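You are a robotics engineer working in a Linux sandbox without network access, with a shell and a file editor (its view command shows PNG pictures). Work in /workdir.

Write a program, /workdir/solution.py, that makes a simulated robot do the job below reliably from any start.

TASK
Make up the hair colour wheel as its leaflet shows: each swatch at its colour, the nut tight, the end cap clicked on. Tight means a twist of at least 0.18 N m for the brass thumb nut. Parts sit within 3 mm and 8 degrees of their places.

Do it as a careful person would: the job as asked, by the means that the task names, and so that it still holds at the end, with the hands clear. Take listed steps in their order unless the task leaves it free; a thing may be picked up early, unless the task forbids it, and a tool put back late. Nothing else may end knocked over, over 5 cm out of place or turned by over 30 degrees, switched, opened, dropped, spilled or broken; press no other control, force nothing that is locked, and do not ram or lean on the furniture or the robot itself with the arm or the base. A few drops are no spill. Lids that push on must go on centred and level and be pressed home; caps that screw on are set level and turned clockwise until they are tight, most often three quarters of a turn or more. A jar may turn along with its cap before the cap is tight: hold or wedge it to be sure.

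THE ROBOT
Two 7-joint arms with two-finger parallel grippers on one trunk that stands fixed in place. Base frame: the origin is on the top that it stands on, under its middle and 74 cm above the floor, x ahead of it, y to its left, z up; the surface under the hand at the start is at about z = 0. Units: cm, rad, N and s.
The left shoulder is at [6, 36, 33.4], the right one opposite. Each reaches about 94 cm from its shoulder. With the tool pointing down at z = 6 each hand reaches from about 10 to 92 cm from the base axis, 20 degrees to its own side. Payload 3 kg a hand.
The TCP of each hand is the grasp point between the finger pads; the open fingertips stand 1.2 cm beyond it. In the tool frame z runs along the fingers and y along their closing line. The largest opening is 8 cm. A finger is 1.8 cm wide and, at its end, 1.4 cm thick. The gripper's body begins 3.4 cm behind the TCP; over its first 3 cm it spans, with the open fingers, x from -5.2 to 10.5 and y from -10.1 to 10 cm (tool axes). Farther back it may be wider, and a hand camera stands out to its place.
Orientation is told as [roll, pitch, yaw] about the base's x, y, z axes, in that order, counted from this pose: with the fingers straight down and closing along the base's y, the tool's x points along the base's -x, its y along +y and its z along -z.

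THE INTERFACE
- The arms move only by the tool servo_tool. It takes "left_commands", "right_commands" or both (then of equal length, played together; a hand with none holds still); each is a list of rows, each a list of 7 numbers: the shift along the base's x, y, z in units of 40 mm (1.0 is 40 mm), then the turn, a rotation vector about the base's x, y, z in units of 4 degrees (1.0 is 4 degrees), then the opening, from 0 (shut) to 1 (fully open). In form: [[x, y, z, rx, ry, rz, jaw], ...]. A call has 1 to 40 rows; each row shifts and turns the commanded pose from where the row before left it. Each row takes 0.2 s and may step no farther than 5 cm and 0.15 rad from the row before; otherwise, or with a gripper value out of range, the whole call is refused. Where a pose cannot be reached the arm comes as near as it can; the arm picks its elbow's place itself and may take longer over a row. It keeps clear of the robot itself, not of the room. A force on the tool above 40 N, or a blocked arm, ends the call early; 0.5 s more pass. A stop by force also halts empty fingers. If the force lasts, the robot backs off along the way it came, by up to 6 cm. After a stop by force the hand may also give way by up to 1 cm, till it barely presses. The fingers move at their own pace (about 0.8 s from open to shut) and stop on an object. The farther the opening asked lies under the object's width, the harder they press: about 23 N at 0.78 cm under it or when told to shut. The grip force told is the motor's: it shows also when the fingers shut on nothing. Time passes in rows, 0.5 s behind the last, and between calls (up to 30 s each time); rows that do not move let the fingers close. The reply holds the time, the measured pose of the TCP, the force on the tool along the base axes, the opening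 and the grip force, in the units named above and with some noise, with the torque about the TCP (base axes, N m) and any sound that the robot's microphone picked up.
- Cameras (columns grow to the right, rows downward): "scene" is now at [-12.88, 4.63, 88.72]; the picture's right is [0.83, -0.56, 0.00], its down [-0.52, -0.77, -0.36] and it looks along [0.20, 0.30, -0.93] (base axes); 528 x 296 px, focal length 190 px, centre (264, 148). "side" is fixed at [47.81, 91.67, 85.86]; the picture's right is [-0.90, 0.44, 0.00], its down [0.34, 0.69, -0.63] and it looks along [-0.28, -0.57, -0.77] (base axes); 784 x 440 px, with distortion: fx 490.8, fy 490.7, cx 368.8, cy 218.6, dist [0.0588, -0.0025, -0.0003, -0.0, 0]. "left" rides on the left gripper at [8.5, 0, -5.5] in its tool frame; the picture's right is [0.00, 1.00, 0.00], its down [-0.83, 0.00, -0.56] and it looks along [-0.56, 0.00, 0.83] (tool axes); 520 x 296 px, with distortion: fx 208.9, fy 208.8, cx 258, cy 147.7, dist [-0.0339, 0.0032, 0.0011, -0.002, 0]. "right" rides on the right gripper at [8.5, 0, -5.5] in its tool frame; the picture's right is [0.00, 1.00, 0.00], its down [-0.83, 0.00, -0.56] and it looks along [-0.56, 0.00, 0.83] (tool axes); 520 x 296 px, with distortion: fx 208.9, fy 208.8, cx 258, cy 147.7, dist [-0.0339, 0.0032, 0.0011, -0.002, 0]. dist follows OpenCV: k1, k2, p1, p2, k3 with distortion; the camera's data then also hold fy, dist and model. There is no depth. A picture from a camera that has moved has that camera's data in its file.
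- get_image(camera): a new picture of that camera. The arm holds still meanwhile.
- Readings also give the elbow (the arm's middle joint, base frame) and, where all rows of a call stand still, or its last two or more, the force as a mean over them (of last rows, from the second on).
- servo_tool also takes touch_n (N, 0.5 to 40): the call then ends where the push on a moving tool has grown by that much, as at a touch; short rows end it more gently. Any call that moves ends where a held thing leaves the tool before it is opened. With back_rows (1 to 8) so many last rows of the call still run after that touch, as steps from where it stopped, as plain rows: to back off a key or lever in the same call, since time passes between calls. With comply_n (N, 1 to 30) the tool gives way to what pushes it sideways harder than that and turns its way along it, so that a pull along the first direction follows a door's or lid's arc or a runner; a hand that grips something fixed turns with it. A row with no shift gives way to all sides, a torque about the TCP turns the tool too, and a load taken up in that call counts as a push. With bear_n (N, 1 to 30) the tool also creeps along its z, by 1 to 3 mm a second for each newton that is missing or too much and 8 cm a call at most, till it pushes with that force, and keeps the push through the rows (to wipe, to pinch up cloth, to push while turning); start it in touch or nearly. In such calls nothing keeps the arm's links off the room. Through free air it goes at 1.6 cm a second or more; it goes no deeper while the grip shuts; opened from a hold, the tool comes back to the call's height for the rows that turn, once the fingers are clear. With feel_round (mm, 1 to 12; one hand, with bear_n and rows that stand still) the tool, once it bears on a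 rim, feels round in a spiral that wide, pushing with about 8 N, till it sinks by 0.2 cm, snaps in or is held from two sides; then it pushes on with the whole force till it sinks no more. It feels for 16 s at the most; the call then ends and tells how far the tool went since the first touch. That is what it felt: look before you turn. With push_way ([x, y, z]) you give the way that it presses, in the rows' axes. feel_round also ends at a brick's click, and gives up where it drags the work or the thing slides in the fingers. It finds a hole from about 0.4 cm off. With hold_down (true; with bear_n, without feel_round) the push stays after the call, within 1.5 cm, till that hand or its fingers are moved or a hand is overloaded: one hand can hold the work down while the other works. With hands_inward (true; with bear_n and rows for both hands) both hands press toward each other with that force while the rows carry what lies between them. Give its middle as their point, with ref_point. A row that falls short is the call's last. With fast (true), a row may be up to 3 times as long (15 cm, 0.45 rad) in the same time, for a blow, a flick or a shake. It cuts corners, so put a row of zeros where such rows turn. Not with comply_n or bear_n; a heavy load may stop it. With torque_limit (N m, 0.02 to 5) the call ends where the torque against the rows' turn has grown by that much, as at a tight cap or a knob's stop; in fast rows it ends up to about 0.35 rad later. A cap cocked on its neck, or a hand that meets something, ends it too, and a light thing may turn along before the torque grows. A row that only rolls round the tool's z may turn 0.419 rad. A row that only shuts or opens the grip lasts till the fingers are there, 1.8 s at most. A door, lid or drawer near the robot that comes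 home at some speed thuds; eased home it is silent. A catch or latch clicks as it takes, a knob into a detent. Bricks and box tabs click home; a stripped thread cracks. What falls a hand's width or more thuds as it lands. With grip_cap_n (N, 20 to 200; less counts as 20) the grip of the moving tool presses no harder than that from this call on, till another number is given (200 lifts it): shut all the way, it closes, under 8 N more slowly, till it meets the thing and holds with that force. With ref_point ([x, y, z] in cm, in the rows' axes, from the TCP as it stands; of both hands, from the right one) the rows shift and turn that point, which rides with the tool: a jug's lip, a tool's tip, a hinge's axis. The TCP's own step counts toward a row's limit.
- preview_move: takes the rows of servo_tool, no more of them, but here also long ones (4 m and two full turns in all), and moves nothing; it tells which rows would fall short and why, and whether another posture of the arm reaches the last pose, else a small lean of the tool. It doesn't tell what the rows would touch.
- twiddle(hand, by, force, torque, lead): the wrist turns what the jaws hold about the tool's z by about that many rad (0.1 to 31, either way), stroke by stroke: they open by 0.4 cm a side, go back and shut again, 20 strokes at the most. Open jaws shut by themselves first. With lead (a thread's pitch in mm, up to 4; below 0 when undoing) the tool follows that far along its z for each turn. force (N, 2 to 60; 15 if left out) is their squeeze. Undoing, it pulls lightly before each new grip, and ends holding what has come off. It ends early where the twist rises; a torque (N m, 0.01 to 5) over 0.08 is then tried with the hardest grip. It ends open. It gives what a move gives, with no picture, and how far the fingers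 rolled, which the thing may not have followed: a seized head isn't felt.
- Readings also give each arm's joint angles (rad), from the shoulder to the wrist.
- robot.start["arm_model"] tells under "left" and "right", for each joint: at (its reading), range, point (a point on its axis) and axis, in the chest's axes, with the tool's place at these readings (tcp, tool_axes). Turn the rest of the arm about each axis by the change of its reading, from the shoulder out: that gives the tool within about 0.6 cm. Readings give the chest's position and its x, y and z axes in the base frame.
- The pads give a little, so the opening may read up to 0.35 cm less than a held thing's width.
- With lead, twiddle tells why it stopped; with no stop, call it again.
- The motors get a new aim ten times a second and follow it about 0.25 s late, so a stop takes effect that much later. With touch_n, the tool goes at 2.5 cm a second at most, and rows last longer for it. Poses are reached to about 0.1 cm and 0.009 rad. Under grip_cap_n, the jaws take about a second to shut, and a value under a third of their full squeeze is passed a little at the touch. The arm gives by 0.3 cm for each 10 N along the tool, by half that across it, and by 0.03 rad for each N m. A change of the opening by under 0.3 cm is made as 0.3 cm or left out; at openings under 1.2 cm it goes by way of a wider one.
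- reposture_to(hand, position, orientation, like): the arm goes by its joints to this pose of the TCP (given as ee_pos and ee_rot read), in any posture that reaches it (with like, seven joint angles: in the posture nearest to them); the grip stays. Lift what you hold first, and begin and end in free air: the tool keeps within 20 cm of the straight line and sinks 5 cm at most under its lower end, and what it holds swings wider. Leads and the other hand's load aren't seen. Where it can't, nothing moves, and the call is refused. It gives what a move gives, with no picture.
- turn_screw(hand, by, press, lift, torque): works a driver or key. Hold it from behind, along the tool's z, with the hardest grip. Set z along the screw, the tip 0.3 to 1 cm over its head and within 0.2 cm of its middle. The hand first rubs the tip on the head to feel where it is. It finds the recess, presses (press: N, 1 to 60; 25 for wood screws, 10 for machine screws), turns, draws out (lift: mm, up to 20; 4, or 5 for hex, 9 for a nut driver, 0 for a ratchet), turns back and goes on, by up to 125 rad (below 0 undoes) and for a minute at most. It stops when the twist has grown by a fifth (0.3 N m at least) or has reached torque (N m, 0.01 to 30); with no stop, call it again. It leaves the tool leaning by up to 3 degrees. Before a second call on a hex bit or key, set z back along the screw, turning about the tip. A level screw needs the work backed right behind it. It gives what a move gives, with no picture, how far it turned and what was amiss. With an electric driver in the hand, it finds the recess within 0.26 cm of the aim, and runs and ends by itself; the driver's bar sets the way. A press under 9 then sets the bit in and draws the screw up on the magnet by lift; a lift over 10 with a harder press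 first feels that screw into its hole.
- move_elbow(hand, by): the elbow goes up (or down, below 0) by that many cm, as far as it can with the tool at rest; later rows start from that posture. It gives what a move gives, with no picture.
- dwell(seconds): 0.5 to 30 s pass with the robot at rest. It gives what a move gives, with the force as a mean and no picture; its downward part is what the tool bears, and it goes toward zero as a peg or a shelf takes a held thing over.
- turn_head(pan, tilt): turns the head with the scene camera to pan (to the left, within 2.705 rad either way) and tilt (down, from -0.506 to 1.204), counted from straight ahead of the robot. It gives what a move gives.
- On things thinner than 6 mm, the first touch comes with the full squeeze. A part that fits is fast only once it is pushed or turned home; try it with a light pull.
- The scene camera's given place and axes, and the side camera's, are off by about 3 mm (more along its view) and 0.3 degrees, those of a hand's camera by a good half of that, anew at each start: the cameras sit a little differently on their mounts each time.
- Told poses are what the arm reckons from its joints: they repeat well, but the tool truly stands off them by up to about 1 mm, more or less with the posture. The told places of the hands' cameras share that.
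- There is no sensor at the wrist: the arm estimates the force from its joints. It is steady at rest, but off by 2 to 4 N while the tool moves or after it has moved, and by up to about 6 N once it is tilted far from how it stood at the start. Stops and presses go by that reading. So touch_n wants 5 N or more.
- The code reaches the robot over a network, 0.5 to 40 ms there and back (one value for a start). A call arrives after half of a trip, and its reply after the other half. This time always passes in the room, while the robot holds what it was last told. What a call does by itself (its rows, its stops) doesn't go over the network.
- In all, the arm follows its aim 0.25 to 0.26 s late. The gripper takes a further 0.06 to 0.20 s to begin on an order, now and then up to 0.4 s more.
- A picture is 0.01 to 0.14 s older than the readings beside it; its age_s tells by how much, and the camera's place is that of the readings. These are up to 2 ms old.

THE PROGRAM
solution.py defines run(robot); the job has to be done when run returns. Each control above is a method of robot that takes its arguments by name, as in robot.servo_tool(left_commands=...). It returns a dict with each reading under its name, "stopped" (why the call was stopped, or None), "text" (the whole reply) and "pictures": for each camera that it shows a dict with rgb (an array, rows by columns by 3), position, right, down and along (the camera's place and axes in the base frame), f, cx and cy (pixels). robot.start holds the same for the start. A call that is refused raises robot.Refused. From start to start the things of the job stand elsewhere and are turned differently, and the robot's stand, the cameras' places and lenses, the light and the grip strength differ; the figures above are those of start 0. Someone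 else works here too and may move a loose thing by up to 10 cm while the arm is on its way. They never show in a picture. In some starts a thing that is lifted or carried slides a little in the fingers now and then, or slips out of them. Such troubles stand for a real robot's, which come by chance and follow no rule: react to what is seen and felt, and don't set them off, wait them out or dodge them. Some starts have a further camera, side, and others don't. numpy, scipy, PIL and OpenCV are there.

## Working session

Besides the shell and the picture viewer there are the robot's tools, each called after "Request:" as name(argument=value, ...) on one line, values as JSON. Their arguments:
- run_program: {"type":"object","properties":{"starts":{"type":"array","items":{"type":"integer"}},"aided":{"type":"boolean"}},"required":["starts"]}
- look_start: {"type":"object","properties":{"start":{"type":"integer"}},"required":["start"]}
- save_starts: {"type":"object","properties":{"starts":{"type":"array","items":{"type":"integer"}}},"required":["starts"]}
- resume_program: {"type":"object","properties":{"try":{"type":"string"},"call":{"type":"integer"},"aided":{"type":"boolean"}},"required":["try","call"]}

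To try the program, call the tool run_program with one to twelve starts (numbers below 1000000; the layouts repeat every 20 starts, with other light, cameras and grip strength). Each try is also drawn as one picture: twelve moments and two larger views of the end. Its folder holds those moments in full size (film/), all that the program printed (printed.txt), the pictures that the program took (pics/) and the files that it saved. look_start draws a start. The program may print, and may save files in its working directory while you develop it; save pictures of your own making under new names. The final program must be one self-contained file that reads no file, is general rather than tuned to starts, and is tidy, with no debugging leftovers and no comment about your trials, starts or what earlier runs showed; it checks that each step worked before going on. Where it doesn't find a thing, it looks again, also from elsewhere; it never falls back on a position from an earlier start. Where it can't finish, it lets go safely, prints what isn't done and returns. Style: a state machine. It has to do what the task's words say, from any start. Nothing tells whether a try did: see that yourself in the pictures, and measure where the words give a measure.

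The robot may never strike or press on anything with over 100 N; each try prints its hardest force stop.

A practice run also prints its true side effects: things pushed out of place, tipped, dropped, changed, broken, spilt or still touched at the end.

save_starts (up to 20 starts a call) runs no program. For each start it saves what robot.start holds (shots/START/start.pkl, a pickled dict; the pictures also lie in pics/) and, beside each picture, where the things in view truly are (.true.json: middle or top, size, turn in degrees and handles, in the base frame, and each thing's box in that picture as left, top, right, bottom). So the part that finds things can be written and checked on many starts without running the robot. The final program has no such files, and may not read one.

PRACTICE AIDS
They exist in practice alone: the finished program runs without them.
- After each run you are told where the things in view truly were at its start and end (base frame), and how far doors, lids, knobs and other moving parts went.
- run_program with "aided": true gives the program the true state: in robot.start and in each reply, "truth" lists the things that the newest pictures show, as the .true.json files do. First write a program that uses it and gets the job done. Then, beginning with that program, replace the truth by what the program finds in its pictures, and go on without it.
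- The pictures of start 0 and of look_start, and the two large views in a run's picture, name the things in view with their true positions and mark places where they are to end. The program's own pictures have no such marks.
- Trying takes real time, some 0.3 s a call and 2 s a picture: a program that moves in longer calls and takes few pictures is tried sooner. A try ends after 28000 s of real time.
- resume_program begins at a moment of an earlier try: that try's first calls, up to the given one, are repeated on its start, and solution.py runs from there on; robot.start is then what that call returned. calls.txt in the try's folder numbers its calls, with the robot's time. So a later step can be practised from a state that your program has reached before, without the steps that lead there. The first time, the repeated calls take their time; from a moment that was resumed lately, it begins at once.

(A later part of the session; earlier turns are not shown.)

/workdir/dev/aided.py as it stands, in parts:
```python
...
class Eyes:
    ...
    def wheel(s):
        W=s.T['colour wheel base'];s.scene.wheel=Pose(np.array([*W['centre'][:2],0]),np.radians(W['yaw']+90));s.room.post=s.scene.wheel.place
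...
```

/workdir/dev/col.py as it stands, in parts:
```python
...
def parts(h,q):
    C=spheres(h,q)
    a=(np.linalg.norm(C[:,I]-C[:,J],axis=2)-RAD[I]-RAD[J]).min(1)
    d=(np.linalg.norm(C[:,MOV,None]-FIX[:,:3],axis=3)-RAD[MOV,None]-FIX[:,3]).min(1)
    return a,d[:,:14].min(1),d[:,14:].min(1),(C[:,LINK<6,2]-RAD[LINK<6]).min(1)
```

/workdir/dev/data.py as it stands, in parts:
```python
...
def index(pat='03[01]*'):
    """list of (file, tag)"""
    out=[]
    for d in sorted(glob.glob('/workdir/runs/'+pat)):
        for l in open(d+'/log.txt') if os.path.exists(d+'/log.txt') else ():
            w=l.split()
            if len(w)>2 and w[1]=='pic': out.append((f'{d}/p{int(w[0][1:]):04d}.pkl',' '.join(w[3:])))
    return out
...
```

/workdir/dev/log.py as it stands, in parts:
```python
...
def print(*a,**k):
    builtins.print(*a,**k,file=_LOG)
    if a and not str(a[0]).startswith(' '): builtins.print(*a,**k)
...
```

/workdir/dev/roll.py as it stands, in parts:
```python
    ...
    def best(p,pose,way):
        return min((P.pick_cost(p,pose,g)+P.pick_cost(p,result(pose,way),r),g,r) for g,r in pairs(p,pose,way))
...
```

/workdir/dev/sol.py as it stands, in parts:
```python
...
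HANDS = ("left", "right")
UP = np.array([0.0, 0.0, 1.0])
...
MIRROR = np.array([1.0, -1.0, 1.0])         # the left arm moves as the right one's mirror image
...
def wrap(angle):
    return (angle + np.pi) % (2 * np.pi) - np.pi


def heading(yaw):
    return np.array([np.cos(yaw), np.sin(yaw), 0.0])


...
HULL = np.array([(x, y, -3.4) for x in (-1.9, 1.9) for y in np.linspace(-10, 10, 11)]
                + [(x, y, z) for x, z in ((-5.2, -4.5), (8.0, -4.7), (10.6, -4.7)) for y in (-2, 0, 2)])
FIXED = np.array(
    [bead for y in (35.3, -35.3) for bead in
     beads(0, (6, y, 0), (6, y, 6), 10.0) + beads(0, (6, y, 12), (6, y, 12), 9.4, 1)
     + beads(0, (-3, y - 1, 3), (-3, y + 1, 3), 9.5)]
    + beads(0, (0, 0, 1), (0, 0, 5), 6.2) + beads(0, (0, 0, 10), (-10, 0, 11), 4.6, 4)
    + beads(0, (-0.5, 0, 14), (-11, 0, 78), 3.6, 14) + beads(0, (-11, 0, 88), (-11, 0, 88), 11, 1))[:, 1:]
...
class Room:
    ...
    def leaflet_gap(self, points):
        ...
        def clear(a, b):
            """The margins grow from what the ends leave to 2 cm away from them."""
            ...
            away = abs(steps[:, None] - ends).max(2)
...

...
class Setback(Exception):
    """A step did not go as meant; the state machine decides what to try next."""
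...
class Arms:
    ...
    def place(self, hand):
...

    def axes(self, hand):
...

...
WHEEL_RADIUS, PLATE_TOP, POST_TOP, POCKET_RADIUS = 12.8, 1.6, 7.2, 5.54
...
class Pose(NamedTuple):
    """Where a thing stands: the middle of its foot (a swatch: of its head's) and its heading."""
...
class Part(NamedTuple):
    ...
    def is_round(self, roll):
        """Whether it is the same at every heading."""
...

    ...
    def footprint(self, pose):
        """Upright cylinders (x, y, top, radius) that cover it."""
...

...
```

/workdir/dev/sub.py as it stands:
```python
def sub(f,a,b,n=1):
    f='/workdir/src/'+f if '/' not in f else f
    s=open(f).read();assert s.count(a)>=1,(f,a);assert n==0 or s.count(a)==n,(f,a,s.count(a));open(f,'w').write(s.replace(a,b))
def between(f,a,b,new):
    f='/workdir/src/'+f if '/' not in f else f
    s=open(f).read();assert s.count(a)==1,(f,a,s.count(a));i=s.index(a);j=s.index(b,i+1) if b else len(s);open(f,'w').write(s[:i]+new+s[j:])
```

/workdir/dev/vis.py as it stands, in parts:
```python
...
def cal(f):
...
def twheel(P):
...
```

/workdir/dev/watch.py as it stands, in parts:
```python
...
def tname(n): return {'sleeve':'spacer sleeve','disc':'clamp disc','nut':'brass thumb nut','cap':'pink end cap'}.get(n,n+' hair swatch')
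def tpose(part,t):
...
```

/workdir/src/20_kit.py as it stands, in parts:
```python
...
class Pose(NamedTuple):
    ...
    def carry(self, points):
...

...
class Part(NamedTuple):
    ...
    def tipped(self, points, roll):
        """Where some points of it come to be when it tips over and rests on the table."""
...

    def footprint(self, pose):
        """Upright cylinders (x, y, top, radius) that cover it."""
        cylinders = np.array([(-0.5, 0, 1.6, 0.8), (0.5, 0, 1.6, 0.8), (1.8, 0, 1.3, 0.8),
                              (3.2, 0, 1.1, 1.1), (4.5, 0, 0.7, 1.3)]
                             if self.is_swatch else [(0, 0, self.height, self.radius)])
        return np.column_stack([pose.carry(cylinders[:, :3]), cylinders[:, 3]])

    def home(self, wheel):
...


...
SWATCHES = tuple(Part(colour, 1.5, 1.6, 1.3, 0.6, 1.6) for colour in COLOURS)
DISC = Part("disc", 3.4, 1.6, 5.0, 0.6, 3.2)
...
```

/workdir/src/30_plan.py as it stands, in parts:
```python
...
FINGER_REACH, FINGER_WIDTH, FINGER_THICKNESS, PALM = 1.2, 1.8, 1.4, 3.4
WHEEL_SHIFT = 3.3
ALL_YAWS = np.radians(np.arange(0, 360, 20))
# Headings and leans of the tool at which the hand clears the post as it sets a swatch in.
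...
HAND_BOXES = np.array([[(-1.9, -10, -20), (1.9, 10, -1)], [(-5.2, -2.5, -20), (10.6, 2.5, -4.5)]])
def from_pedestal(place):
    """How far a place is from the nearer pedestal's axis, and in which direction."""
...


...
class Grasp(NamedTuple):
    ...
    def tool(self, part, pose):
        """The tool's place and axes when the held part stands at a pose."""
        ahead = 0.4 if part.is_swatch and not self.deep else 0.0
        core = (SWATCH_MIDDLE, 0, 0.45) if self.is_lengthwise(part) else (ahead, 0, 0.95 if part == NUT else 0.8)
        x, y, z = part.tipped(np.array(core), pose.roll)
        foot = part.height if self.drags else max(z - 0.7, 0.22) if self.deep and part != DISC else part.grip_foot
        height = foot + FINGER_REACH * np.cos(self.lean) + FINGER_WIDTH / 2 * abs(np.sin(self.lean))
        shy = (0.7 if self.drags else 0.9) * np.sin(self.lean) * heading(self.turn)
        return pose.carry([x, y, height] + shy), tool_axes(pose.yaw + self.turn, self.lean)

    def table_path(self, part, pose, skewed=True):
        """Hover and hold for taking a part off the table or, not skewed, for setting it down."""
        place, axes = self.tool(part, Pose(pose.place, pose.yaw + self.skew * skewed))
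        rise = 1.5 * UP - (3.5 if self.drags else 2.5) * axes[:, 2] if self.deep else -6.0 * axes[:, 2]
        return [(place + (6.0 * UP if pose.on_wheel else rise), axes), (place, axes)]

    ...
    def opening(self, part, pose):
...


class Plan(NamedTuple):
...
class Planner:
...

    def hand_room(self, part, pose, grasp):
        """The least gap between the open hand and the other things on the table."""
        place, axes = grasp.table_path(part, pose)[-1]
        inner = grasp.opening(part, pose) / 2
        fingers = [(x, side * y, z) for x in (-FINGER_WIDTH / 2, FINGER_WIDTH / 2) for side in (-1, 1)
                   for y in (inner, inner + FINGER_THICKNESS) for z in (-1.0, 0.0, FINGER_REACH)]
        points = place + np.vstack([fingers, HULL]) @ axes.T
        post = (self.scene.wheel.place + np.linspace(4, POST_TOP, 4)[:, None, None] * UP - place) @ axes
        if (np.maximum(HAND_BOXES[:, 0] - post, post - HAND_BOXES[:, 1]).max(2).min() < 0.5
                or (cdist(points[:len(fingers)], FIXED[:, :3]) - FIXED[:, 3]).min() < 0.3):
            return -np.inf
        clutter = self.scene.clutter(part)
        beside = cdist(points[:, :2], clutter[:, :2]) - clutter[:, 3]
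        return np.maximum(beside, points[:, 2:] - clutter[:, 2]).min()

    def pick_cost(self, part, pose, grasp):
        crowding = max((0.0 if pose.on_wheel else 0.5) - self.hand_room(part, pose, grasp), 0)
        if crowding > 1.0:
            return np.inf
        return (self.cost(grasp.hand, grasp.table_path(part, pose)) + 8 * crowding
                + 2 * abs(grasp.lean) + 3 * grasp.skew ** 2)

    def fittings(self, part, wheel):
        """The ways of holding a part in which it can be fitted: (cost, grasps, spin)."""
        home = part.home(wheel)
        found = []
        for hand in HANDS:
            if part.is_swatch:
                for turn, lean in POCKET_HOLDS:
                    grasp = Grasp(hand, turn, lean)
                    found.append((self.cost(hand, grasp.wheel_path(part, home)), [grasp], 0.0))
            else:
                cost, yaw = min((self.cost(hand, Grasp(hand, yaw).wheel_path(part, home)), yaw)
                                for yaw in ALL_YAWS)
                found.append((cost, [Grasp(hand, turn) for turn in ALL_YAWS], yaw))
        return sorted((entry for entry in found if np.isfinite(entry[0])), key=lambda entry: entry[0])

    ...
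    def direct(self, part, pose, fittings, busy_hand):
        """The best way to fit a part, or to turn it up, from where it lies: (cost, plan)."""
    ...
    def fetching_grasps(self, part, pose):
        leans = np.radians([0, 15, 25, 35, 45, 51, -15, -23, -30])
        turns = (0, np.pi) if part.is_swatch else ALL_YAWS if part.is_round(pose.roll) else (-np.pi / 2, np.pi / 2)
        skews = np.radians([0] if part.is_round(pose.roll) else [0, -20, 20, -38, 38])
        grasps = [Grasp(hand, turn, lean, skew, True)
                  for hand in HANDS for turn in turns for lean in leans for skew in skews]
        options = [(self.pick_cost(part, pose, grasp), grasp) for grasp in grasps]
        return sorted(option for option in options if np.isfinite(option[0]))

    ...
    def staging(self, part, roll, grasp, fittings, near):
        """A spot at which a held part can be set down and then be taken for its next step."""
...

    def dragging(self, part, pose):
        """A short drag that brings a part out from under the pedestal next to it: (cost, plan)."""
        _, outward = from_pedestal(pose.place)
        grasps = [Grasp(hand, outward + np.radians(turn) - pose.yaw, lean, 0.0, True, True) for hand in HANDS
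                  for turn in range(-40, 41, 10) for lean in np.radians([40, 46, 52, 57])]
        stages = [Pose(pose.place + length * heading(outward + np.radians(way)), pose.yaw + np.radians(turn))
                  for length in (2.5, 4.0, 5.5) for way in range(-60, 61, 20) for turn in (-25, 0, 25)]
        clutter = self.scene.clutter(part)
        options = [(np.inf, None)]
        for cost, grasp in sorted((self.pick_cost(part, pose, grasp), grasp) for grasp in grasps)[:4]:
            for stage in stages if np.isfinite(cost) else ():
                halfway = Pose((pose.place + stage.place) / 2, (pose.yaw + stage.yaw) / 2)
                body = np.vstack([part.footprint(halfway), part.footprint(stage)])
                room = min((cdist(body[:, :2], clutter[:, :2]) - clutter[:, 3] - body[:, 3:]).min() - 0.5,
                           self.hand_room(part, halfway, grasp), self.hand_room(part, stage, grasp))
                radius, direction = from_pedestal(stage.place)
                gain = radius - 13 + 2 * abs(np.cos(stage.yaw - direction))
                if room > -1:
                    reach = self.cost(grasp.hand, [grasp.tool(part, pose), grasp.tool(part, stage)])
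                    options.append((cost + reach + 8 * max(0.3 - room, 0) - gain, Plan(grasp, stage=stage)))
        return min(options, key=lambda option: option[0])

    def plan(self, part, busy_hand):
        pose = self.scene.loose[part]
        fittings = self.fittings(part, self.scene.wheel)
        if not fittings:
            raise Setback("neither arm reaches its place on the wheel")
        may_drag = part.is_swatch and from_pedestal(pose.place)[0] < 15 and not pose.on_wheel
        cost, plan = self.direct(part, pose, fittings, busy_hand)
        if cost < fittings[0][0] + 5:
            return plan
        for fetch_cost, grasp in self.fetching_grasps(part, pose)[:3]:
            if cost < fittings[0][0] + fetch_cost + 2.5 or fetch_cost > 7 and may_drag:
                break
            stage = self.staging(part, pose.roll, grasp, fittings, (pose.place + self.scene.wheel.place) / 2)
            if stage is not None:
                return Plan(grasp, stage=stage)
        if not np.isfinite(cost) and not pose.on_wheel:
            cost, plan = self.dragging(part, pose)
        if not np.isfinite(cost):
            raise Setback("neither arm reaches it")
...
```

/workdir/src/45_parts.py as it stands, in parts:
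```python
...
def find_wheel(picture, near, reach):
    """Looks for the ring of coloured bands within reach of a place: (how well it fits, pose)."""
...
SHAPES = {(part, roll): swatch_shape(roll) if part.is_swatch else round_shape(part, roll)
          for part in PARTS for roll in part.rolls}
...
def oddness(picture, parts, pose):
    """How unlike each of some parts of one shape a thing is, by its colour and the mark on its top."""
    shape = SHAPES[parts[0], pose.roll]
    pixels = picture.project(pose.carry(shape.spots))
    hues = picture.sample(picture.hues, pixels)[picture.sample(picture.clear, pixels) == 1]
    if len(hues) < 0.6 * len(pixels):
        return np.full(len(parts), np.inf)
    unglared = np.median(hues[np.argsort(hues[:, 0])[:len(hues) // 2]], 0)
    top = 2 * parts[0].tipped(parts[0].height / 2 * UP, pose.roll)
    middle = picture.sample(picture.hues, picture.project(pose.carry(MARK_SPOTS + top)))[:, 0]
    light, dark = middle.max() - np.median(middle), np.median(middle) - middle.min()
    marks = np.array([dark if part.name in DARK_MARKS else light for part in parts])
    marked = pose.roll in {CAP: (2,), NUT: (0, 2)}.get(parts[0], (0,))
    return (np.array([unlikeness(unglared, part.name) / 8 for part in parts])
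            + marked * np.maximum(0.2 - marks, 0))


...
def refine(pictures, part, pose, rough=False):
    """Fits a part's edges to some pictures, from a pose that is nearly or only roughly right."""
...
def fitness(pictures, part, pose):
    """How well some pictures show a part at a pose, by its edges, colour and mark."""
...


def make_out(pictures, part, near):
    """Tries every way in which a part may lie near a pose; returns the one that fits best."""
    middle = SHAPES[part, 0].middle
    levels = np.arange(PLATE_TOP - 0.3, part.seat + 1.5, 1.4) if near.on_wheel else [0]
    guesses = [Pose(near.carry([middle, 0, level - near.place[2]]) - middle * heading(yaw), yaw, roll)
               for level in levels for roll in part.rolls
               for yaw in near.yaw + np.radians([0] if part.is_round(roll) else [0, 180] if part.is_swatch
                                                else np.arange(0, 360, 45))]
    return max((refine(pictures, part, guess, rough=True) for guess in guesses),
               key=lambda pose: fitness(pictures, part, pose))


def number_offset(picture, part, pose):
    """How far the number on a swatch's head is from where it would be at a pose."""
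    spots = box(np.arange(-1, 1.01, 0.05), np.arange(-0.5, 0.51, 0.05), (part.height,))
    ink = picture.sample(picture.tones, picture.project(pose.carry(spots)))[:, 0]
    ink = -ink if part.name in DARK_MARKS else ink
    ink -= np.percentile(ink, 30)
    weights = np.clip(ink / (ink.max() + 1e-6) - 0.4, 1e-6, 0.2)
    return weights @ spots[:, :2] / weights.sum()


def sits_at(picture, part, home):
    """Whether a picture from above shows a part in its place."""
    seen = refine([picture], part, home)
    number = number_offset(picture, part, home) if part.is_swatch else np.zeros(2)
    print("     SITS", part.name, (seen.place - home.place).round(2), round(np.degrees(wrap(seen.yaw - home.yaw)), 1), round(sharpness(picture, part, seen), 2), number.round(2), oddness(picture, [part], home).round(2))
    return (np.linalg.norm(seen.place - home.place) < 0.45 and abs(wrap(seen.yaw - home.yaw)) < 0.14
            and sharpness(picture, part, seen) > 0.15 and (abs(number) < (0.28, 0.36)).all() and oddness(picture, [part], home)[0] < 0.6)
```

```bash
cd /workdir/dev; cp -r ../src ../src_v2; cat pt.py | head -40; cat > e1.py <<'E'
from sub import *
between('30_plan.py','    def hand_room(','    def fittings(','''    def hand_room(self, part, pose, grasp):
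        """The least gap between the open hand, on the last of its way down, and the other things."""
        (hover, _), (place, axes) = grasp.table_path(part, pose)
        fingers = np.vstack([FINGER_POINTS + [0, grasp.opening(part, pose) / 2, 0]] * 2)
        fingers[len(FINGER_POINTS):] *= MIRROR
        points = place + np.vstack([fingers, HULL]) @ axes.T
        post = (self.scene.wheel.place + np.linspace(4, POST_TOP, 4)[:, None, None] * UP - place) @ axes
        if (np.maximum(HAND_BOXES[:, 0] - post, post - HAND_BOXES[:, 1]).max(2).min() < 0.5
                or (cdist(points[:len(fingers)], FIXED[:, :3]) - FIXED[:, 3]).min() < 0.3):
            return -np.inf
        points = np.vstack([points + share * (hover - place) for share in (0, 0.15, 0.3)])
        clutter = self.scene.clutter(part)
        beside = cdist(points[:, :2], clutter[:, :2]) - clutter[:, 3]
        return np.maximum(beside, 2 * (points[:, 2:] - clutter[:, 2])).min()

    def part_room(self, part, pose):
        """The least gap between a part and the things that stand higher than its foot."""
        body, clutter = part.footprint(pose), self.scene.clutter(part)
        clutter = clutter[clutter[:, 2] > pose.place[2] + 0.4]
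        return min((cdist(body[:, :2], clutter[:, :2]) - clutter[:, 3] - body[:, 3:]).min(),
                   (self.room.leaflet_gap(body[:, :3] * [1, 1, 0]) - body[:, 3]).min())

    def pick_cost(self, part, pose, grasp):
        room = self.hand_room(part, pose, grasp)
        if room < -0.7:
            return np.inf
        return (self.cost(grasp.hand, grasp.table_path(part, pose)) + 2 * abs(grasp.lean) + 3 * grasp.skew ** 2
                + 8 * max(0.5 - room, 0) * (not pose.on_wheel) + 30 * max(FINGER_PLAY - room, 0))

''')
sub('30_plan.py','WHEEL_SHIFT = 3.3\n','''FINGER_POINTS = np.array([(x * FINGER_WIDTH, y * FINGER_THICKNESS, z) for x in (-0.5, 0, 0.5) for y in (0, 0.5, 1)
                          for z in (-1.0, 0.0, FINGER_REACH)])      # counted from the middle of the pad
FINGER_PLAY = 0.15      # with less room than this the fingers may land on something
WHEEL_SHIFT = 3.3
''')
sub('30_plan.py','''        turns = (0, np.pi) if part.is_swatch else ALL_YAWS if part.is_round(pose.roll) else (-np.pi / 2, np.pi / 2)
''','''        turns = ALL_YAWS if part.is_round(pose.roll) else np.arange(0, 4, 1 + part.is_swatch) * np.pi / 2
''')
sub('30_plan.py','''        foot = part.height if self.drags else''','''        foot = 2 * z if self.drags else''')
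between('30_plan.py','    def dragging(',None,'''    def dragging(self, part, pose):
        """A drag that brings a part out from beside a pedestal, the wheel or other parts; or None."""
        def freedom(stage):
            radius, direction = from_pedestal(stage.place)
            aside = min(radius - 13 + 2 * abs(np.cos(stage.yaw - direction)), 7)
            return aside + 1.5 * min(self.part_room(part, stage), 3)

        def between(stage):
            return [Pose(pose.place + share * (stage.place - pose.place) * [1, 1, 0],
                         pose.yaw + share * (stage.yaw - pose.yaw), pose.roll) for share in (0.3, 0.6, 1)]

        stages = [Pose((pose.place + length * heading(way)) * [1, 1, 0], pose.yaw + np.radians(turn), pose.roll)
                  for length in (2.5, 4, 5.5, 8, 11) for way in ALL_YAWS
                  for turn in ((0,) if pose.on_wheel or pose.roll else (-25, 0, 25))]
        stages = [(0.25 * np.linalg.norm(stage.place - pose.place) - freedom(stage)
                   + 8 * max(0.5 - min(self.part_room(part, step) for step in between(stage)), 0), stage)
                  for stage in stages if self.part_room(part, stage) > 0]
        grasps = [Grasp(hand, yaw - pose.yaw, lean, 0.0, True, True) for hand in HANDS
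                  for yaw in np.radians(np.arange(0, 360, 10)) for lean in np.radians([10, 25, 40, 46, 52, 57])]
        options = [(np.inf, None)]
        for cost, grasp in sorted((self.pick_cost(part, pose, grasp), grasp) for grasp in grasps)[:4]:
            for toll, stage in sorted(stages, key=lambda option: option[0])[:40] if np.isfinite(cost) else ():
                room = min(self.hand_room(part, step, grasp) for step in between(stage))
                if room > -0.7:
                    reach = self.cost(grasp.hand, [grasp.tool(part, step) for step in (pose, between(stage)[-1])])
                    options.append((cost + toll + reach + 8 * max(0.3 - room, 0), Plan(grasp, stage=stage)))
        return min(options, key=lambda option: option[0])[1]

    def taking(self, part, pose, busy_hand):
        """The best plan that begins with a grasp, or None."""
        fittings = self.fittings(part, self.scene.wheel)
        if not fittings:
            raise Setback("neither arm reaches its place on the wheel")
        may_drag = part.is_swatch and from_pedestal(pose.place)[0] < 15 and not pose.on_wheel
        cost, plan = self.direct(part, pose, fittings, busy_hand)
        if cost < fittings[0][0] + 5:
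            return plan
        for fetch_cost, grasp in self.fetching_grasps(part, pose)[:3]:
            if cost < fittings[0][0] + fetch_cost + 2.5 or fetch_cost > 7 and may_drag:
                break
            stage = self.staging(part, pose.roll, grasp, fittings, (pose.place + self.scene.wheel.place) / 2)
            if stage is not None:
                return Plan(grasp, stage=stage)
        return plan if np.isfinite(cost) else None

    def plan(self, part, busy_hand, least_room):
        """Takes a part if that leaves the fingers enough room, else drags it clear."""
        pose = self.scene.loose[part]
        plan = self.taking(part, pose, busy_hand)
        if plan is None or self.hand_room(part, pose, plan.grasp) < least_room:
            plan = self.dragging(part, pose) or plan
        if plan is None:
            raise Setback("neither arm reaches it")
        return plan
''')
E
python e1.py; sed -n 1,30p plan_t.py
```

```text
from vis import *
import time,sys
R=[]
for d in sorted({f.split('/')[-2] for f,t in index()}):
    I=index(d);L=[cal(f) for f,t in I if t=='view'][:5];t0=time.time()
    W=twheel([P for P in L if 'colour wheel base' in P.T][0]);T={}
    for P in L: T|=P.T
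    S=[s for P in L for s in Chart.of_table(P,P.origin*[0,1,0]+[27,0,0],(35,30)).sightings(PARTS)]
    out=[]
    for p in PARTS:
        t=tpose(p,T[tname(p.name)]);mid=lambda q:q.carry([SHAPES[p].middle,0,0])
        M=[s for s in S if s.part==p and abs(s.pose.place[1]-W.place[1])<57]
        good=[s for s in M if np.linalg.norm(mid(s.pose)-mid(t))<1.5];bad=[s for s in M if np.linalg.norm(mid(s.pose)-mid(t))>=3]
        g=min(good,key=lambda s:s.doubt,default=None);b=min(bad,key=lambda s:s.doubt,default=None)
        R.append((p.name,g.doubt if g else 9,b.doubt if b else 9,np.linalg.norm(g.pose.place-t.place) if g else 9,abs(wrap(g.pose.yaw-t.yaw)) if g else 9))
        if g is None or g.doubt>.5 or b and b.doubt<g.doubt+.05 or R[-1][3]>.7: print(d,p.name,np.round(R[-1][1:],2),t.place,b and b.pose.place,g and g.picture.f[-9:])
print(time.time()-t0)
for p in PARTS:
    A=np.array([r[1:] for r in R if r[0]==p.name]);print(p.name,'good',np.percentile(A[:,0],[0,50,100]).round(2),'bad',A[:,1].min().round(2),'err',np.percentile(A[:,2],[50,100]).round(2),np.percentile(A[:,3],[50,100]).round(2))
from sol import *
from layouts import truth
import sys,time
def tname(n): return {'sleeve':'spacer sleeve','disc':'clamp disc','nut':'brass thumb nut','cap':'pink end cap'}.get(n,n+' hair swatch')
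def tpose(part,t):
    a=np.radians(t['yaw']+90);p=np.array([*t['centre'][:2],t['foot_top_z'][0]])
    return Pose(p-2.2*heading(a),a) if part.is_swatch else Pose(p)
def world(s):
    T=truth(s);room=Room();sc=Scene();W=T['colour wheel base'];sc.wheel=Pose(np.array([*W['centre'][:2],0]),np.radians(W['yaw']+90));room.post=sc.wheel.place
    L=T.get('wheel leaflet',{'centre':[52,47.5],'yaw':-92.6});a=np.radians(L['yaw']+90);room.leaflet=Pose(np.array([*L['centre'][:2],0])-9.65*heading(a),a)
    for p in PARTS: sc.loose[p]=tpose(p,T[tname(p.name)])
    return room,sc
if __name__=='__main__':
  for s in map(int,sys.argv[1:]):
    room,sc=world(s);P=Planner(room,sc);h='left';out=[];t0=time.time()
    for p in PARTS:
        for k in range(5):
            try: pl=P.plan(p,h)
            except Setback as e: out.append(f'!!{p.name} {sc.loose[p].place[:2].round()} {e}');break
            g=pl.grasp;h=g.hand;pose=sc.loose[p];fr=P.hand_room(p,pose,g)
            s1=room.stances(h,g.table_path(p,pose),PARKED)[1].max()
            if pl.stage is not None:
                out.append(('DRAG' if g.drags else '')+f'F:{p.name}/{h[0]} L{np.degrees(g.lean):.0f} k{np.degrees(g.skew):.0f} s{s1:.1f} f{fr:.1f}');sc.loose[p]=pl.stage
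            else:
                hm=p.home(sc.wheel);s2=room.stances(h,g.wheel_path(p,hm if p.is_swatch else Pose(hm.place,pl.spin)),PARKED)[1].max()
                if min(s1,s2)<0.8 or fr<.5: out.append(f'{p.name}/{h[0]} L{np.degrees(g.lean):.0f} s{s1:.1f},{s2:.1f} f{fr:.1f}')
                break
        del sc.loose[p];sc.fitted.append(p)
    print(s,f'{time.time()-t0:.0f}s',' | '.join(out),flush=True)
```

```bash
cd /workdir/dev; cat > e2.py <<'E'
from sub import *
sub('20_kit.py','''    def footprint(self, pose):''','''    def top(self, roll):
        return 2 * self.tipped(self.height / 2 * UP, roll)[2]

    def footprint(self, pose):''')
sub('20_kit.py','''else [(0, 0, self.height, self.radius)])''','''else [(0, 0, self.top(pose.roll), self.radius)])''')
sub('30_plan.py','foot = 2 * z if self.drags else max(z - 0.7, 0.22) if self.deep and part != DISC else part.grip_foot','''foot = max(z - 0.7, 0.22) if self.deep and part != DISC else part.grip_foot
        foot = part.top(pose.roll) if self.drags else foot''')
sub('30_plan.py','self.tool(part, Pose(pose.place, pose.yaw + self.skew * skewed))','self.tool(part, pose._replace(yaw=pose.yaw + self.skew * skewed))')
sub('45_parts.py','''    top = 2 * parts[0].tipped(parts[0].height / 2 * UP, pose.roll)
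''','''    top = parts[0].top(pose.roll) * UP
''')
between('45_parts.py','def make_out(','def number_offset','''def make_out(pictures, part, near, levels):
    """Tries every way in which a part may lie near a pose, at some levels; returns the one that fits best."""
    middle = SHAPES[part, 0].middle

    def guesses(pose, level, roll):
        turns = [0] if part.is_round(roll) else [0, 180] if part.is_swatch else range(0, 360, 45)
        return {(pivot * (turn > 0), turn): Pose(np.append(pose.carry([pivot, 0, 0])[:2], level) - pivot * heading(yaw), yaw, roll)
                for turn in turns for yaw in [pose.yaw + np.radians(turn)] for pivot in (0, middle)}.values()

    found = []
    for _ in range(2):
        poses = [refine(pictures, part, guess, rough=True)
                 for level in levels for roll in part.rolls for guess in guesses(near, level, roll)]
        found += [(fitness(pictures, part, pose), pose) for pose in poses]
        near = max(found, key=lambda entry: entry[0])[1]
        levels = [near.place[2] * near.on_wheel]
    return near


''')
between('45_parts.py','def sits_at(',None,'''def sits_at(pictures, part, home):
    """Whether some pictures show a part in its place; for a swatch, they are from above."""
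    seen = refine(pictures, part, home)
    number = number_offset(pictures[0], part, home) if part.is_swatch else np.zeros(2)
    return (np.linalg.norm(seen.place - home.place) < 0.45 and abs(wrap(seen.yaw - home.yaw)) < 0.14
            and fitness(pictures, part, seen) > 0.2 and (abs(number) < (0.28, 0.36)).all())
''')
E
python e2.py; ./mk.sh < watch.py; cat > s2.py <<'E'
from vis import *
# swatch seat test statistics
R=[]
for f,t in index('03[0-9]*'):
    if t.split()[0] not in('check','over-check','over-search','over-survey'): continue
    P=cal(f)
    if 'colour wheel base' not in P.T: continue
    Wt=twheel(P);fit,W=find_wheel(P,Wt.place,3)
    for p in SWATCHES:
        T=P.T.get(tname(p.name));h=p.home(W)
        there=bool(T) and np.linalg.norm(tpose(p,T).place-p.home(Wt).place)<.3
        if there and tname('disc') in P.T and P.T[tname('disc')]['centre'][2]>3: continue
        s=refine([P],p,h);R.append((p.name,there,fitness([P],p,s),np.linalg.norm(s.place-h.place),abs(wrap(s.yaw-h.yaw)),*abs(number_offset(P,p,h)),sits_at([P],p,h),f[-26:]))
for p in SWATCHES:
    for th in(1,0):
        A=np.array([r[2:8] for r in R if r[0]==p.name and r[1]==th],float)
        print(p.name,th,len(A),'fit',np.percentile(A[:,0],[0,5,50,100]).round(2),'max',A[:,1:5].max(0).round(2) if th else '','pass',A[:,5].sum())
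print([ (r[0],r[-1]) for r in R if r[1]!=r[7]][:20])
E
timeout 560 python s2.py
```

```text
black 1 196 fit [-0.4  -0.4   0.55  0.64] max [1.1  0.19 0.84 0.42] pass 147.0
black 0 24 fit [-0.14 -0.08  0.13  0.5 ] max  pass 0.0
brown 1 178 fit [-0.4  -0.4   0.52  0.61] max [1.1  0.19 0.79 0.26] pass 132.0
brown 0 42 fit [-0.04 -0.02  0.11  0.39] max  pass 2.0
red 1 161 fit [-0.4  -0.4   0.68  0.72] max [1.1  0.19 0.92 0.47] pass 133.0
red 0 59 fit [-0.14 -0.1  -0.04  0.11] max  pass 0.0
orange 1 140 fit [-0.4  -0.4   0.62  0.72] max [1.1  0.19 0.8  0.46] pass 112.0
orange 0 80 fit [-0.1  -0.07  0.01  0.62] max  pass 4.0
gold 1 119 fit [-0.4  -0.4   0.65  0.69] max [1.1  0.19 0.91 0.39] pass 97.0
gold 0 101 fit [-0.4  -0.4   0.06  0.56] max  pass 2.0
white 1 98 fit [-0.4  -0.02  0.51  0.58] max [1.1  0.19 0.96 0.42] pass 86.0
white 0 122 fit [-0.4  -0.4   0.14  0.28] max  pass 7.0
grey 1 84 fit [0.04 0.37 0.48 0.54] max [0.36 0.09 0.1  0.14] pass 83.0
grey 0 136 fit [-0.4  -0.4   0.11  0.33] max  pass 1.0
blue 1 62 fit [0.59 0.6  0.7  0.72] max [0.26 0.08 0.13 0.14] pass 62.0
blue 0 158 fit [-0.4  -0.4   0.02  0.23] max  pass 0.0
green 1 40 fit [0.62 0.62 0.7  0.73] max [0.19 0.04 0.13 0.08] pass 40.0
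green 0 180 fit [-0.4  -0.4   0.03  0.2 ] max  pass 0.0
purple 1 24 fit [0.18 0.18 0.2  0.7 ] max [0.23 0.12 0.07 0.1 ] pass 15.0
purple 0 196 fit [-0.4  -0.4  -0.04  0.46] max  pass 0.0
[('black', 'runs/030_start18/p0127.pkl'), ('black', 'runs/030_start18/p0165.pkl'), ('gold', 'runs/030_start18/p0165.pkl'), ('black', 'runs/030_start18/p0184.pkl'), ('brown', 'runs/030_start18/p0184.pkl'), ('black', 'runs/030_start18/p0214.pkl'), ('brown', 'runs/030_start18/p0214.pkl'), ('black', 'runs/030_start18/p0233.pkl'), ('gold', 'runs/030_start18/p0233.pkl'), ('black', 'runs/030_start18/p0252.pkl'), ('brown', 'runs/030_start18/p0252.pkl'), ('black', 'runs/030_start18/p0271.pkl'), ('brown', 'runs/030_start18/p0271.pkl'), ('black', 'runs/030_start18/p0290.pkl'), ('brown', 'runs/030_start18/p0290.pkl'), ('gold', 'runs/030_start18/p0290.pkl'), ('black', 'runs/030_start18/p0309.pkl'), ('brown', 'runs/030_start18/p0309.pkl'), ('black', 'runs/030_start18/p0353.pkl'), ('brown', 'runs/030_start18/p0353.pkl')]
```

```bash
cd /workdir/dev; nproc; sed -i 's/P.plan(p,h)/P.plan(p,h,0.0)/' plan_t.py; (for g in "0 1 2 3 4" "5 6 7 8 9" "10 11 12 13 14" "15 16 17 18 19"; do OMP_NUM_THREADS=1 timeout 550 python plan_t.py $g > "/tmp/pt_${g%% *}.txt" 2>&1 & done; wait); cat /tmp/pt_*.txt | cut -c1-330
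```

```text
2
0 11s blue/l L-18 s3.3,0.5 f3.2
1 20s F:black/r L-23 k0 s2.0 f4.0 | F:gold/l L-23 k20 s3.1 f5.3
2 14s !!sleeve [28. 86.] neither arm reaches its place on the wheel | F:orange/l L45 k-38 s2.5 f3.3 | orange/l L-18 s4.4,0.2 f3.2 | F:gold/r L-23 k0 s3.3 f4.9 | !!grey [ 3. 21.] neither arm reaches its place on the wheel | cap/l L0 s4.0,0.7 f13.8
3 21s sleeve/l L0 s0.7,10.5 f5.2 | F:black/r L45 k20 s2.8 f2.1 | F:nut/r L45 k0 s3.8 f23.5
4 23s black/l L20 s0.8,4.5 f12.5 | DRAGF:orange/l L57 k0 s1.3 f3.3
10 27s F:black/l L-23 k38 s2.5 f0.5 | F:red/r L25 k-20 s1.4 f6.6 | F:white/r L-15 k20 s3.2 f2.5 | F:nut/r L0 k0 s3.0 f27.8
11 22s F:orange/l L51 k0 s0.7 f1.5 | F:white/l L0 k0 s4.6 f6.4 | F:grey/r L0 k0 s2.9 f4.7
12 17s F:blue/l L45 k-38 s1.7 f13.4
13 16s sleeve/l L0 s0.5,7.2 f7.0 | F:nut/r L45 k0 s2.5 f21.3
14 16s F:orange/l L45 k0 s2.8 f2.3 | F:gold/l L-15 k-20 s3.2 f3.6
15 18s F:nut/l L-30 k0 s0.7 f18.4
16 18s F:sleeve/r L-30 k0 s0.7 f1.4
17 19s F:black/r L-23 k38 s1.0 f0.5 | F:nut/r L45 k0 s3.8 f25.6
18 29s F:gold/r L45 k-20 s1.2 f2.7 | F:white/l L51 k-38 s0.6 f4.2 | F:blue/r L-15 k-38 s3.6 f1.4 | F:cap/r L-23 k0 s1.7 f9.2
19 20s F:sleeve/l L45 k0 s3.6 f3.1 | DRAGF:grey/l L57 k0 s2.3 f1.9 | F:grey/r L-15 k20 s3.2 f4.0
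5 14s F:sleeve/l L51 k0 s0.7 f3.1
6 38s F:sleeve/l L45 k0 s1.2 f2.3 | F:red/r L-15 k38 s0.9 f4.4 | DRAGF:orange/l L57 k0 s1.4 f0.8 | F:orange/r L-23 k20 s1.4 f0.5 | F:blue/l L45 k20 s1.9 f2.3 | F:nut/l L-23 k0 s1.8 f17.1
7 18s F:disc/l L-23 k0 s3.0 f12.3
8 19s F:cap/r L-23 k0 s3.1 f17.8
9 14s F:sleeve/r L-23 k0 s1.9 f3.7 | F:gold/r L45 k-38 s2.2 f6.4 | F:grey/l L35 k38 s1.1 f1.6
```

```bash
cd /workdir/dev; sed -i 's/    Wt=twheel(P);fit,W=/    Wt=twheel(P)\n    if np.linalg.norm((P.origin-Wt.place)[:2])>4: continue\n    fit,W=/; s/^print(\[ (r\[0\],r\[-1\]).*/for r in [r for r in R if r[1]!=r[7] or r[1] and r[2]<.36][:30]: print(r[0],r[1],np.round(r[2:7],2),r[-1])/' s2.py; timeout 560 python s2.py
```

```text
black 1 143 fit [-0.4  -0.4   0.57  0.64] max [1.1  0.19 0.37 0.3 ] pass 123.0
black 0 12 fit [0.01 0.02 0.18 0.5 ] max  pass 0.0
brown 1 128 fit [-0.4  -0.4   0.53  0.61] max [1.1  0.19 0.79 0.21] pass 108.0
brown 0 27 fit [0.02 0.02 0.11 0.25] max  pass 1.0
red 1 114 fit [-0.4  -0.4   0.69  0.72] max [1.1  0.19 0.25 0.28] pass 99.0
red 0 41 fit [-0.08 -0.07 -0.02  0.11] max  pass 0.0
orange 1 104 fit [-0.4  -0.4   0.62  0.72] max [1.1  0.19 0.8  0.22] pass 86.0
orange 0 51 fit [-0.04 -0.02  0.02  0.53] max  pass 0.0
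gold 1 94 fit [-0.4  -0.4   0.67  0.69] max [1.1  0.19 0.58 0.39] pass 79.0
gold 0 61 fit [-0.4  -0.12  0.08  0.25] max  pass 0.0
white 1 85 fit [-0.4   0.01  0.52  0.58] max [1.1  0.19 0.93 0.41] pass 77.0
white 0 70 fit [-0.4  -0.4   0.14  0.28] max  pass 7.0
grey 1 71 fit [0.04 0.38 0.49 0.54] max [0.36 0.09 0.1  0.14] pass 70.0
grey 0 84 fit [-0.4  -0.4   0.13  0.3 ] max  pass 1.0
blue 1 55 fit [0.59 0.6  0.7  0.72] max [0.2  0.02 0.13 0.14] pass 55.0
blue 0 100 fit [-0.4  -0.4   0.03  0.23] max  pass 0.0
green 1 35 fit [0.62 0.63 0.7  0.72] max [0.19 0.04 0.09 0.08] pass 35.0
green 0 120 fit [-0.4  -0.4   0.04  0.14] max  pass 0.0
purple 1 23 fit [0.18 0.18 0.2  0.7 ] max [0.23 0.12 0.07 0.1 ] pass 14.0
purple 0 132 fit [-0.4  -0.4  -0.04  0.12] max  pass 0.0
black True [-0.4   1.1   0.19  0.    0.  ] runs/030_start18/p0165.pkl
brown True [0.28 0.05 0.01 0.15 0.16] runs/030_start18/p0165.pkl
gold True [0.59 0.74 0.02 0.46 0.02] runs/030_start18/p0165.pkl
black True [-0.4   1.1   0.19  0.    0.  ] runs/030_start18/p0353.pkl
brown True [-0.11  1.04  0.13  0.    0.  ] runs/030_start18/p0353.pkl
black True [0.08 0.59 0.16 0.03 0.09] runs/030_start18/p0416.pkl
brown True [-0.4   1.1   0.19  0.    0.  ] runs/030_start18/p0416.pkl
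red True [-0.4   1.1   0.19  0.    0.  ] runs/030_start18/p0416.pkl
orange True [-0.4   1.1   0.19  0.    0.  ] runs/030_start18/p0416.pkl
red True [-0.4   1.1   0.19  0.    0.  ] runs/030_start18/p0437.pkl
orange True [-0.4   1.1   0.19  0.    0.  ] runs/030_start18/p0437.pkl
gold True [-0.4   1.1   0.19  0.    0.  ] runs/030_start18/p0437.pkl
orange True [-0.4   1.1   0.19  0.    0.  ] runs/030_start18/p0458.pkl
gold True [-0.4   1.1   0.19  0.    0.  ] runs/030_start18/p0458.pkl
white True [-0.4   1.1   0.19  0.    0.  ] runs/030_start18/p0458.pkl
grey True [0.04 0.04 0.01 0.03 0.01] runs/030_start18/p0458.pkl
black True [0.28 0.03 0.03 0.07 0.04] /runs/030_start2/p0162.pkl
white False [0.22 0.01 0.01 0.07 0.36] /runs/030_start4/p0165.pkl
black True [-0.4   1.1   0.19  0.    0.  ] /runs/030_start4/p0263.pkl
brown True [-0.4   1.1   0.19  0.    0.  ] /runs/030_start4/p0263.pkl
black True [0.23 0.14 0.01 0.17 0.18] /runs/030_start4/p0314.pkl
brown True [-0.4   1.1   0.19  0.    0.  ] /runs/030_start4/p0314.pkl
red True [-0.4   1.1   0.19  0.    0.  ] /runs/030_start4/p0314.pkl
orange True [-0.4   1.1   0.19  0.    0.  ] /runs/030_start4/p0314.pkl
gold True [0.35 0.17 0.01 0.32 0.32] /runs/030_start4/p0314.pkl
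orange True [0.34 0.2  0.01 0.06 0.01] /runs/030_start4/p0362.pkl
gold True [0.14 0.1  0.1  0.42 0.  ] /runs/030_start4/p0362.pkl
white True [0.24 0.11 0.02 0.93 0.41] /runs/030_start4/p0362.pkl
black True [-0.4   1.1   0.19  0.    0.  ] /runs/030_start6/p0250.pkl
brown True [-0.4   1.1   0.19  0.    0.  ] /runs/030_start6/p0250.pkl
```

```bash
cd /workdir/dev; sed -i "s/index('03\[0-9\]\*')/index('03[2-9]*')/; s/>4: continue/>4 or P.origin[2]<22: continue/; s/r\[-1\])$/r[-1],r[-2])/" s2.py; timeout 560 python s2.py
```

```text
black 1 79 fit [0.51 0.54 0.59 0.64] max [0.35 0.08 0.12 0.08] pass 79.0
black 0 11 fit [0.01 0.02 0.17 0.24] max  pass 0.0
brown 1 73 fit [0.5  0.51 0.54 0.61] max [0.2  0.03 0.1  0.08] pass 73.0
brown 0 17 fit [0.02 0.03 0.15 0.23] max  pass 1.0
red 1 67 fit [0.67 0.68 0.7  0.72] max [0.15 0.02 0.07 0.06] pass 67.0
red 0 23 fit [-0.08 -0.07 -0.02  0.07] max  pass 0.0
orange 1 62 fit [0.61 0.62 0.64 0.72] max [0.22 0.03 0.11 0.09] pass 62.0
orange 0 28 fit [-0.02 -0.02  0.01  0.1 ] max  pass 0.0
gold 1 57 fit [0.65 0.66 0.68 0.69] max [0.23 0.03 0.14 0.09] pass 57.0
gold 0 33 fit [0.03 0.04 0.08 0.17] max  pass 0.0
white 1 51 fit [0.49 0.51 0.52 0.58] max [0.16 0.01 0.12 0.12] pass 51.0
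white 0 39 fit [0.09 0.1  0.15 0.28] max  pass 5.0
grey 1 47 fit [0.45 0.46 0.5  0.54] max [0.36 0.09 0.06 0.06] pass 47.0
grey 0 43 fit [0.04 0.05 0.19 0.25] max  pass 1.0
blue 1 35 fit [0.7  0.7  0.71 0.72] max [0.18 0.02 0.08 0.07] pass 35.0
blue 0 55 fit [-0.05 -0.04  0.04  0.1 ] max  pass 0.0
green 1 22 fit [0.7  0.7  0.71 0.72] max [0.17 0.04 0.05 0.08] pass 22.0
green 0 68 fit [-0.03 -0.02  0.04  0.1 ] max  pass 0.0
purple 1 15 fit [0.18 0.18 0.2  0.7 ] max [0.23 0.12 0.07 0.06] pass 6.0
purple 0 75 fit [-0.12 -0.11 -0.03  0.11] max  pass 0.0
brown False [0.23 0.38 0.02 0.26 0.01] /runs/039_start0/p0066.pkl True
white False [0.27 0.35 0.01 0.2  0.18] /runs/039_start0/p0066.pkl True
white False [0.25 0.43 0.06 0.15 0.02] /runs/039_start0/p0088.pkl True
white False [0.25 0.33 0.01 0.12 0.09] /runs/039_start0/p0182.pkl True
white False [0.24 0.33 0.01 0.21 0.03] /runs/039_start0/p0207.pkl True
grey False [0.25 0.32 0.01 0.13 0.04] /runs/039_start0/p0230.pkl True
white False [0.24 0.38 0.03 0.09 0.31] /runs/039_start2/p0023.pkl True
purple True [0.2  0.18 0.01 0.07 0.04] /runs/039_start2/p0732.pkl False
purple True [0.19 0.15 0.04 0.07 0.05] /runs/039_start2/p0755.pkl False
purple True [0.19 0.14 0.05 0.05 0.04] /runs/039_start2/p0803.pkl False
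purple True [0.19 0.18 0.   0.06 0.03] /runs/039_start2/p0821.pkl False
purple True [0.18 0.14 0.03 0.06 0.06] /runs/039_start2/p0845.pkl False
purple True [0.2  0.23 0.01 0.06 0.06] /runs/039_start2/p0863.pkl True
purple True [0.2  0.15 0.01 0.06 0.04] /runs/039_start2/p0881.pkl False
purple True [0.2  0.18 0.06 0.06 0.04] /runs/039_start2/p0901.pkl True
purple True [0.2  0.19 0.04 0.06 0.05] /runs/039_start2/p0920.pkl False
purple True [0.2  0.17 0.01 0.06 0.06] /runs/039_start2/p0939.pkl True
purple True [0.2  0.17 0.07 0.06 0.05] /runs/039_start2/p0957.pkl True
purple True [0.2  0.13 0.01 0.05 0.01] /runs/039_start2/p0975.pkl True
purple True [0.18 0.13 0.12 0.07 0.  ] /runs/039_start2/p0994.pkl False
purple True [0.19 0.13 0.02 0.07 0.01] /runs/039_start2/p1012.pkl False
```

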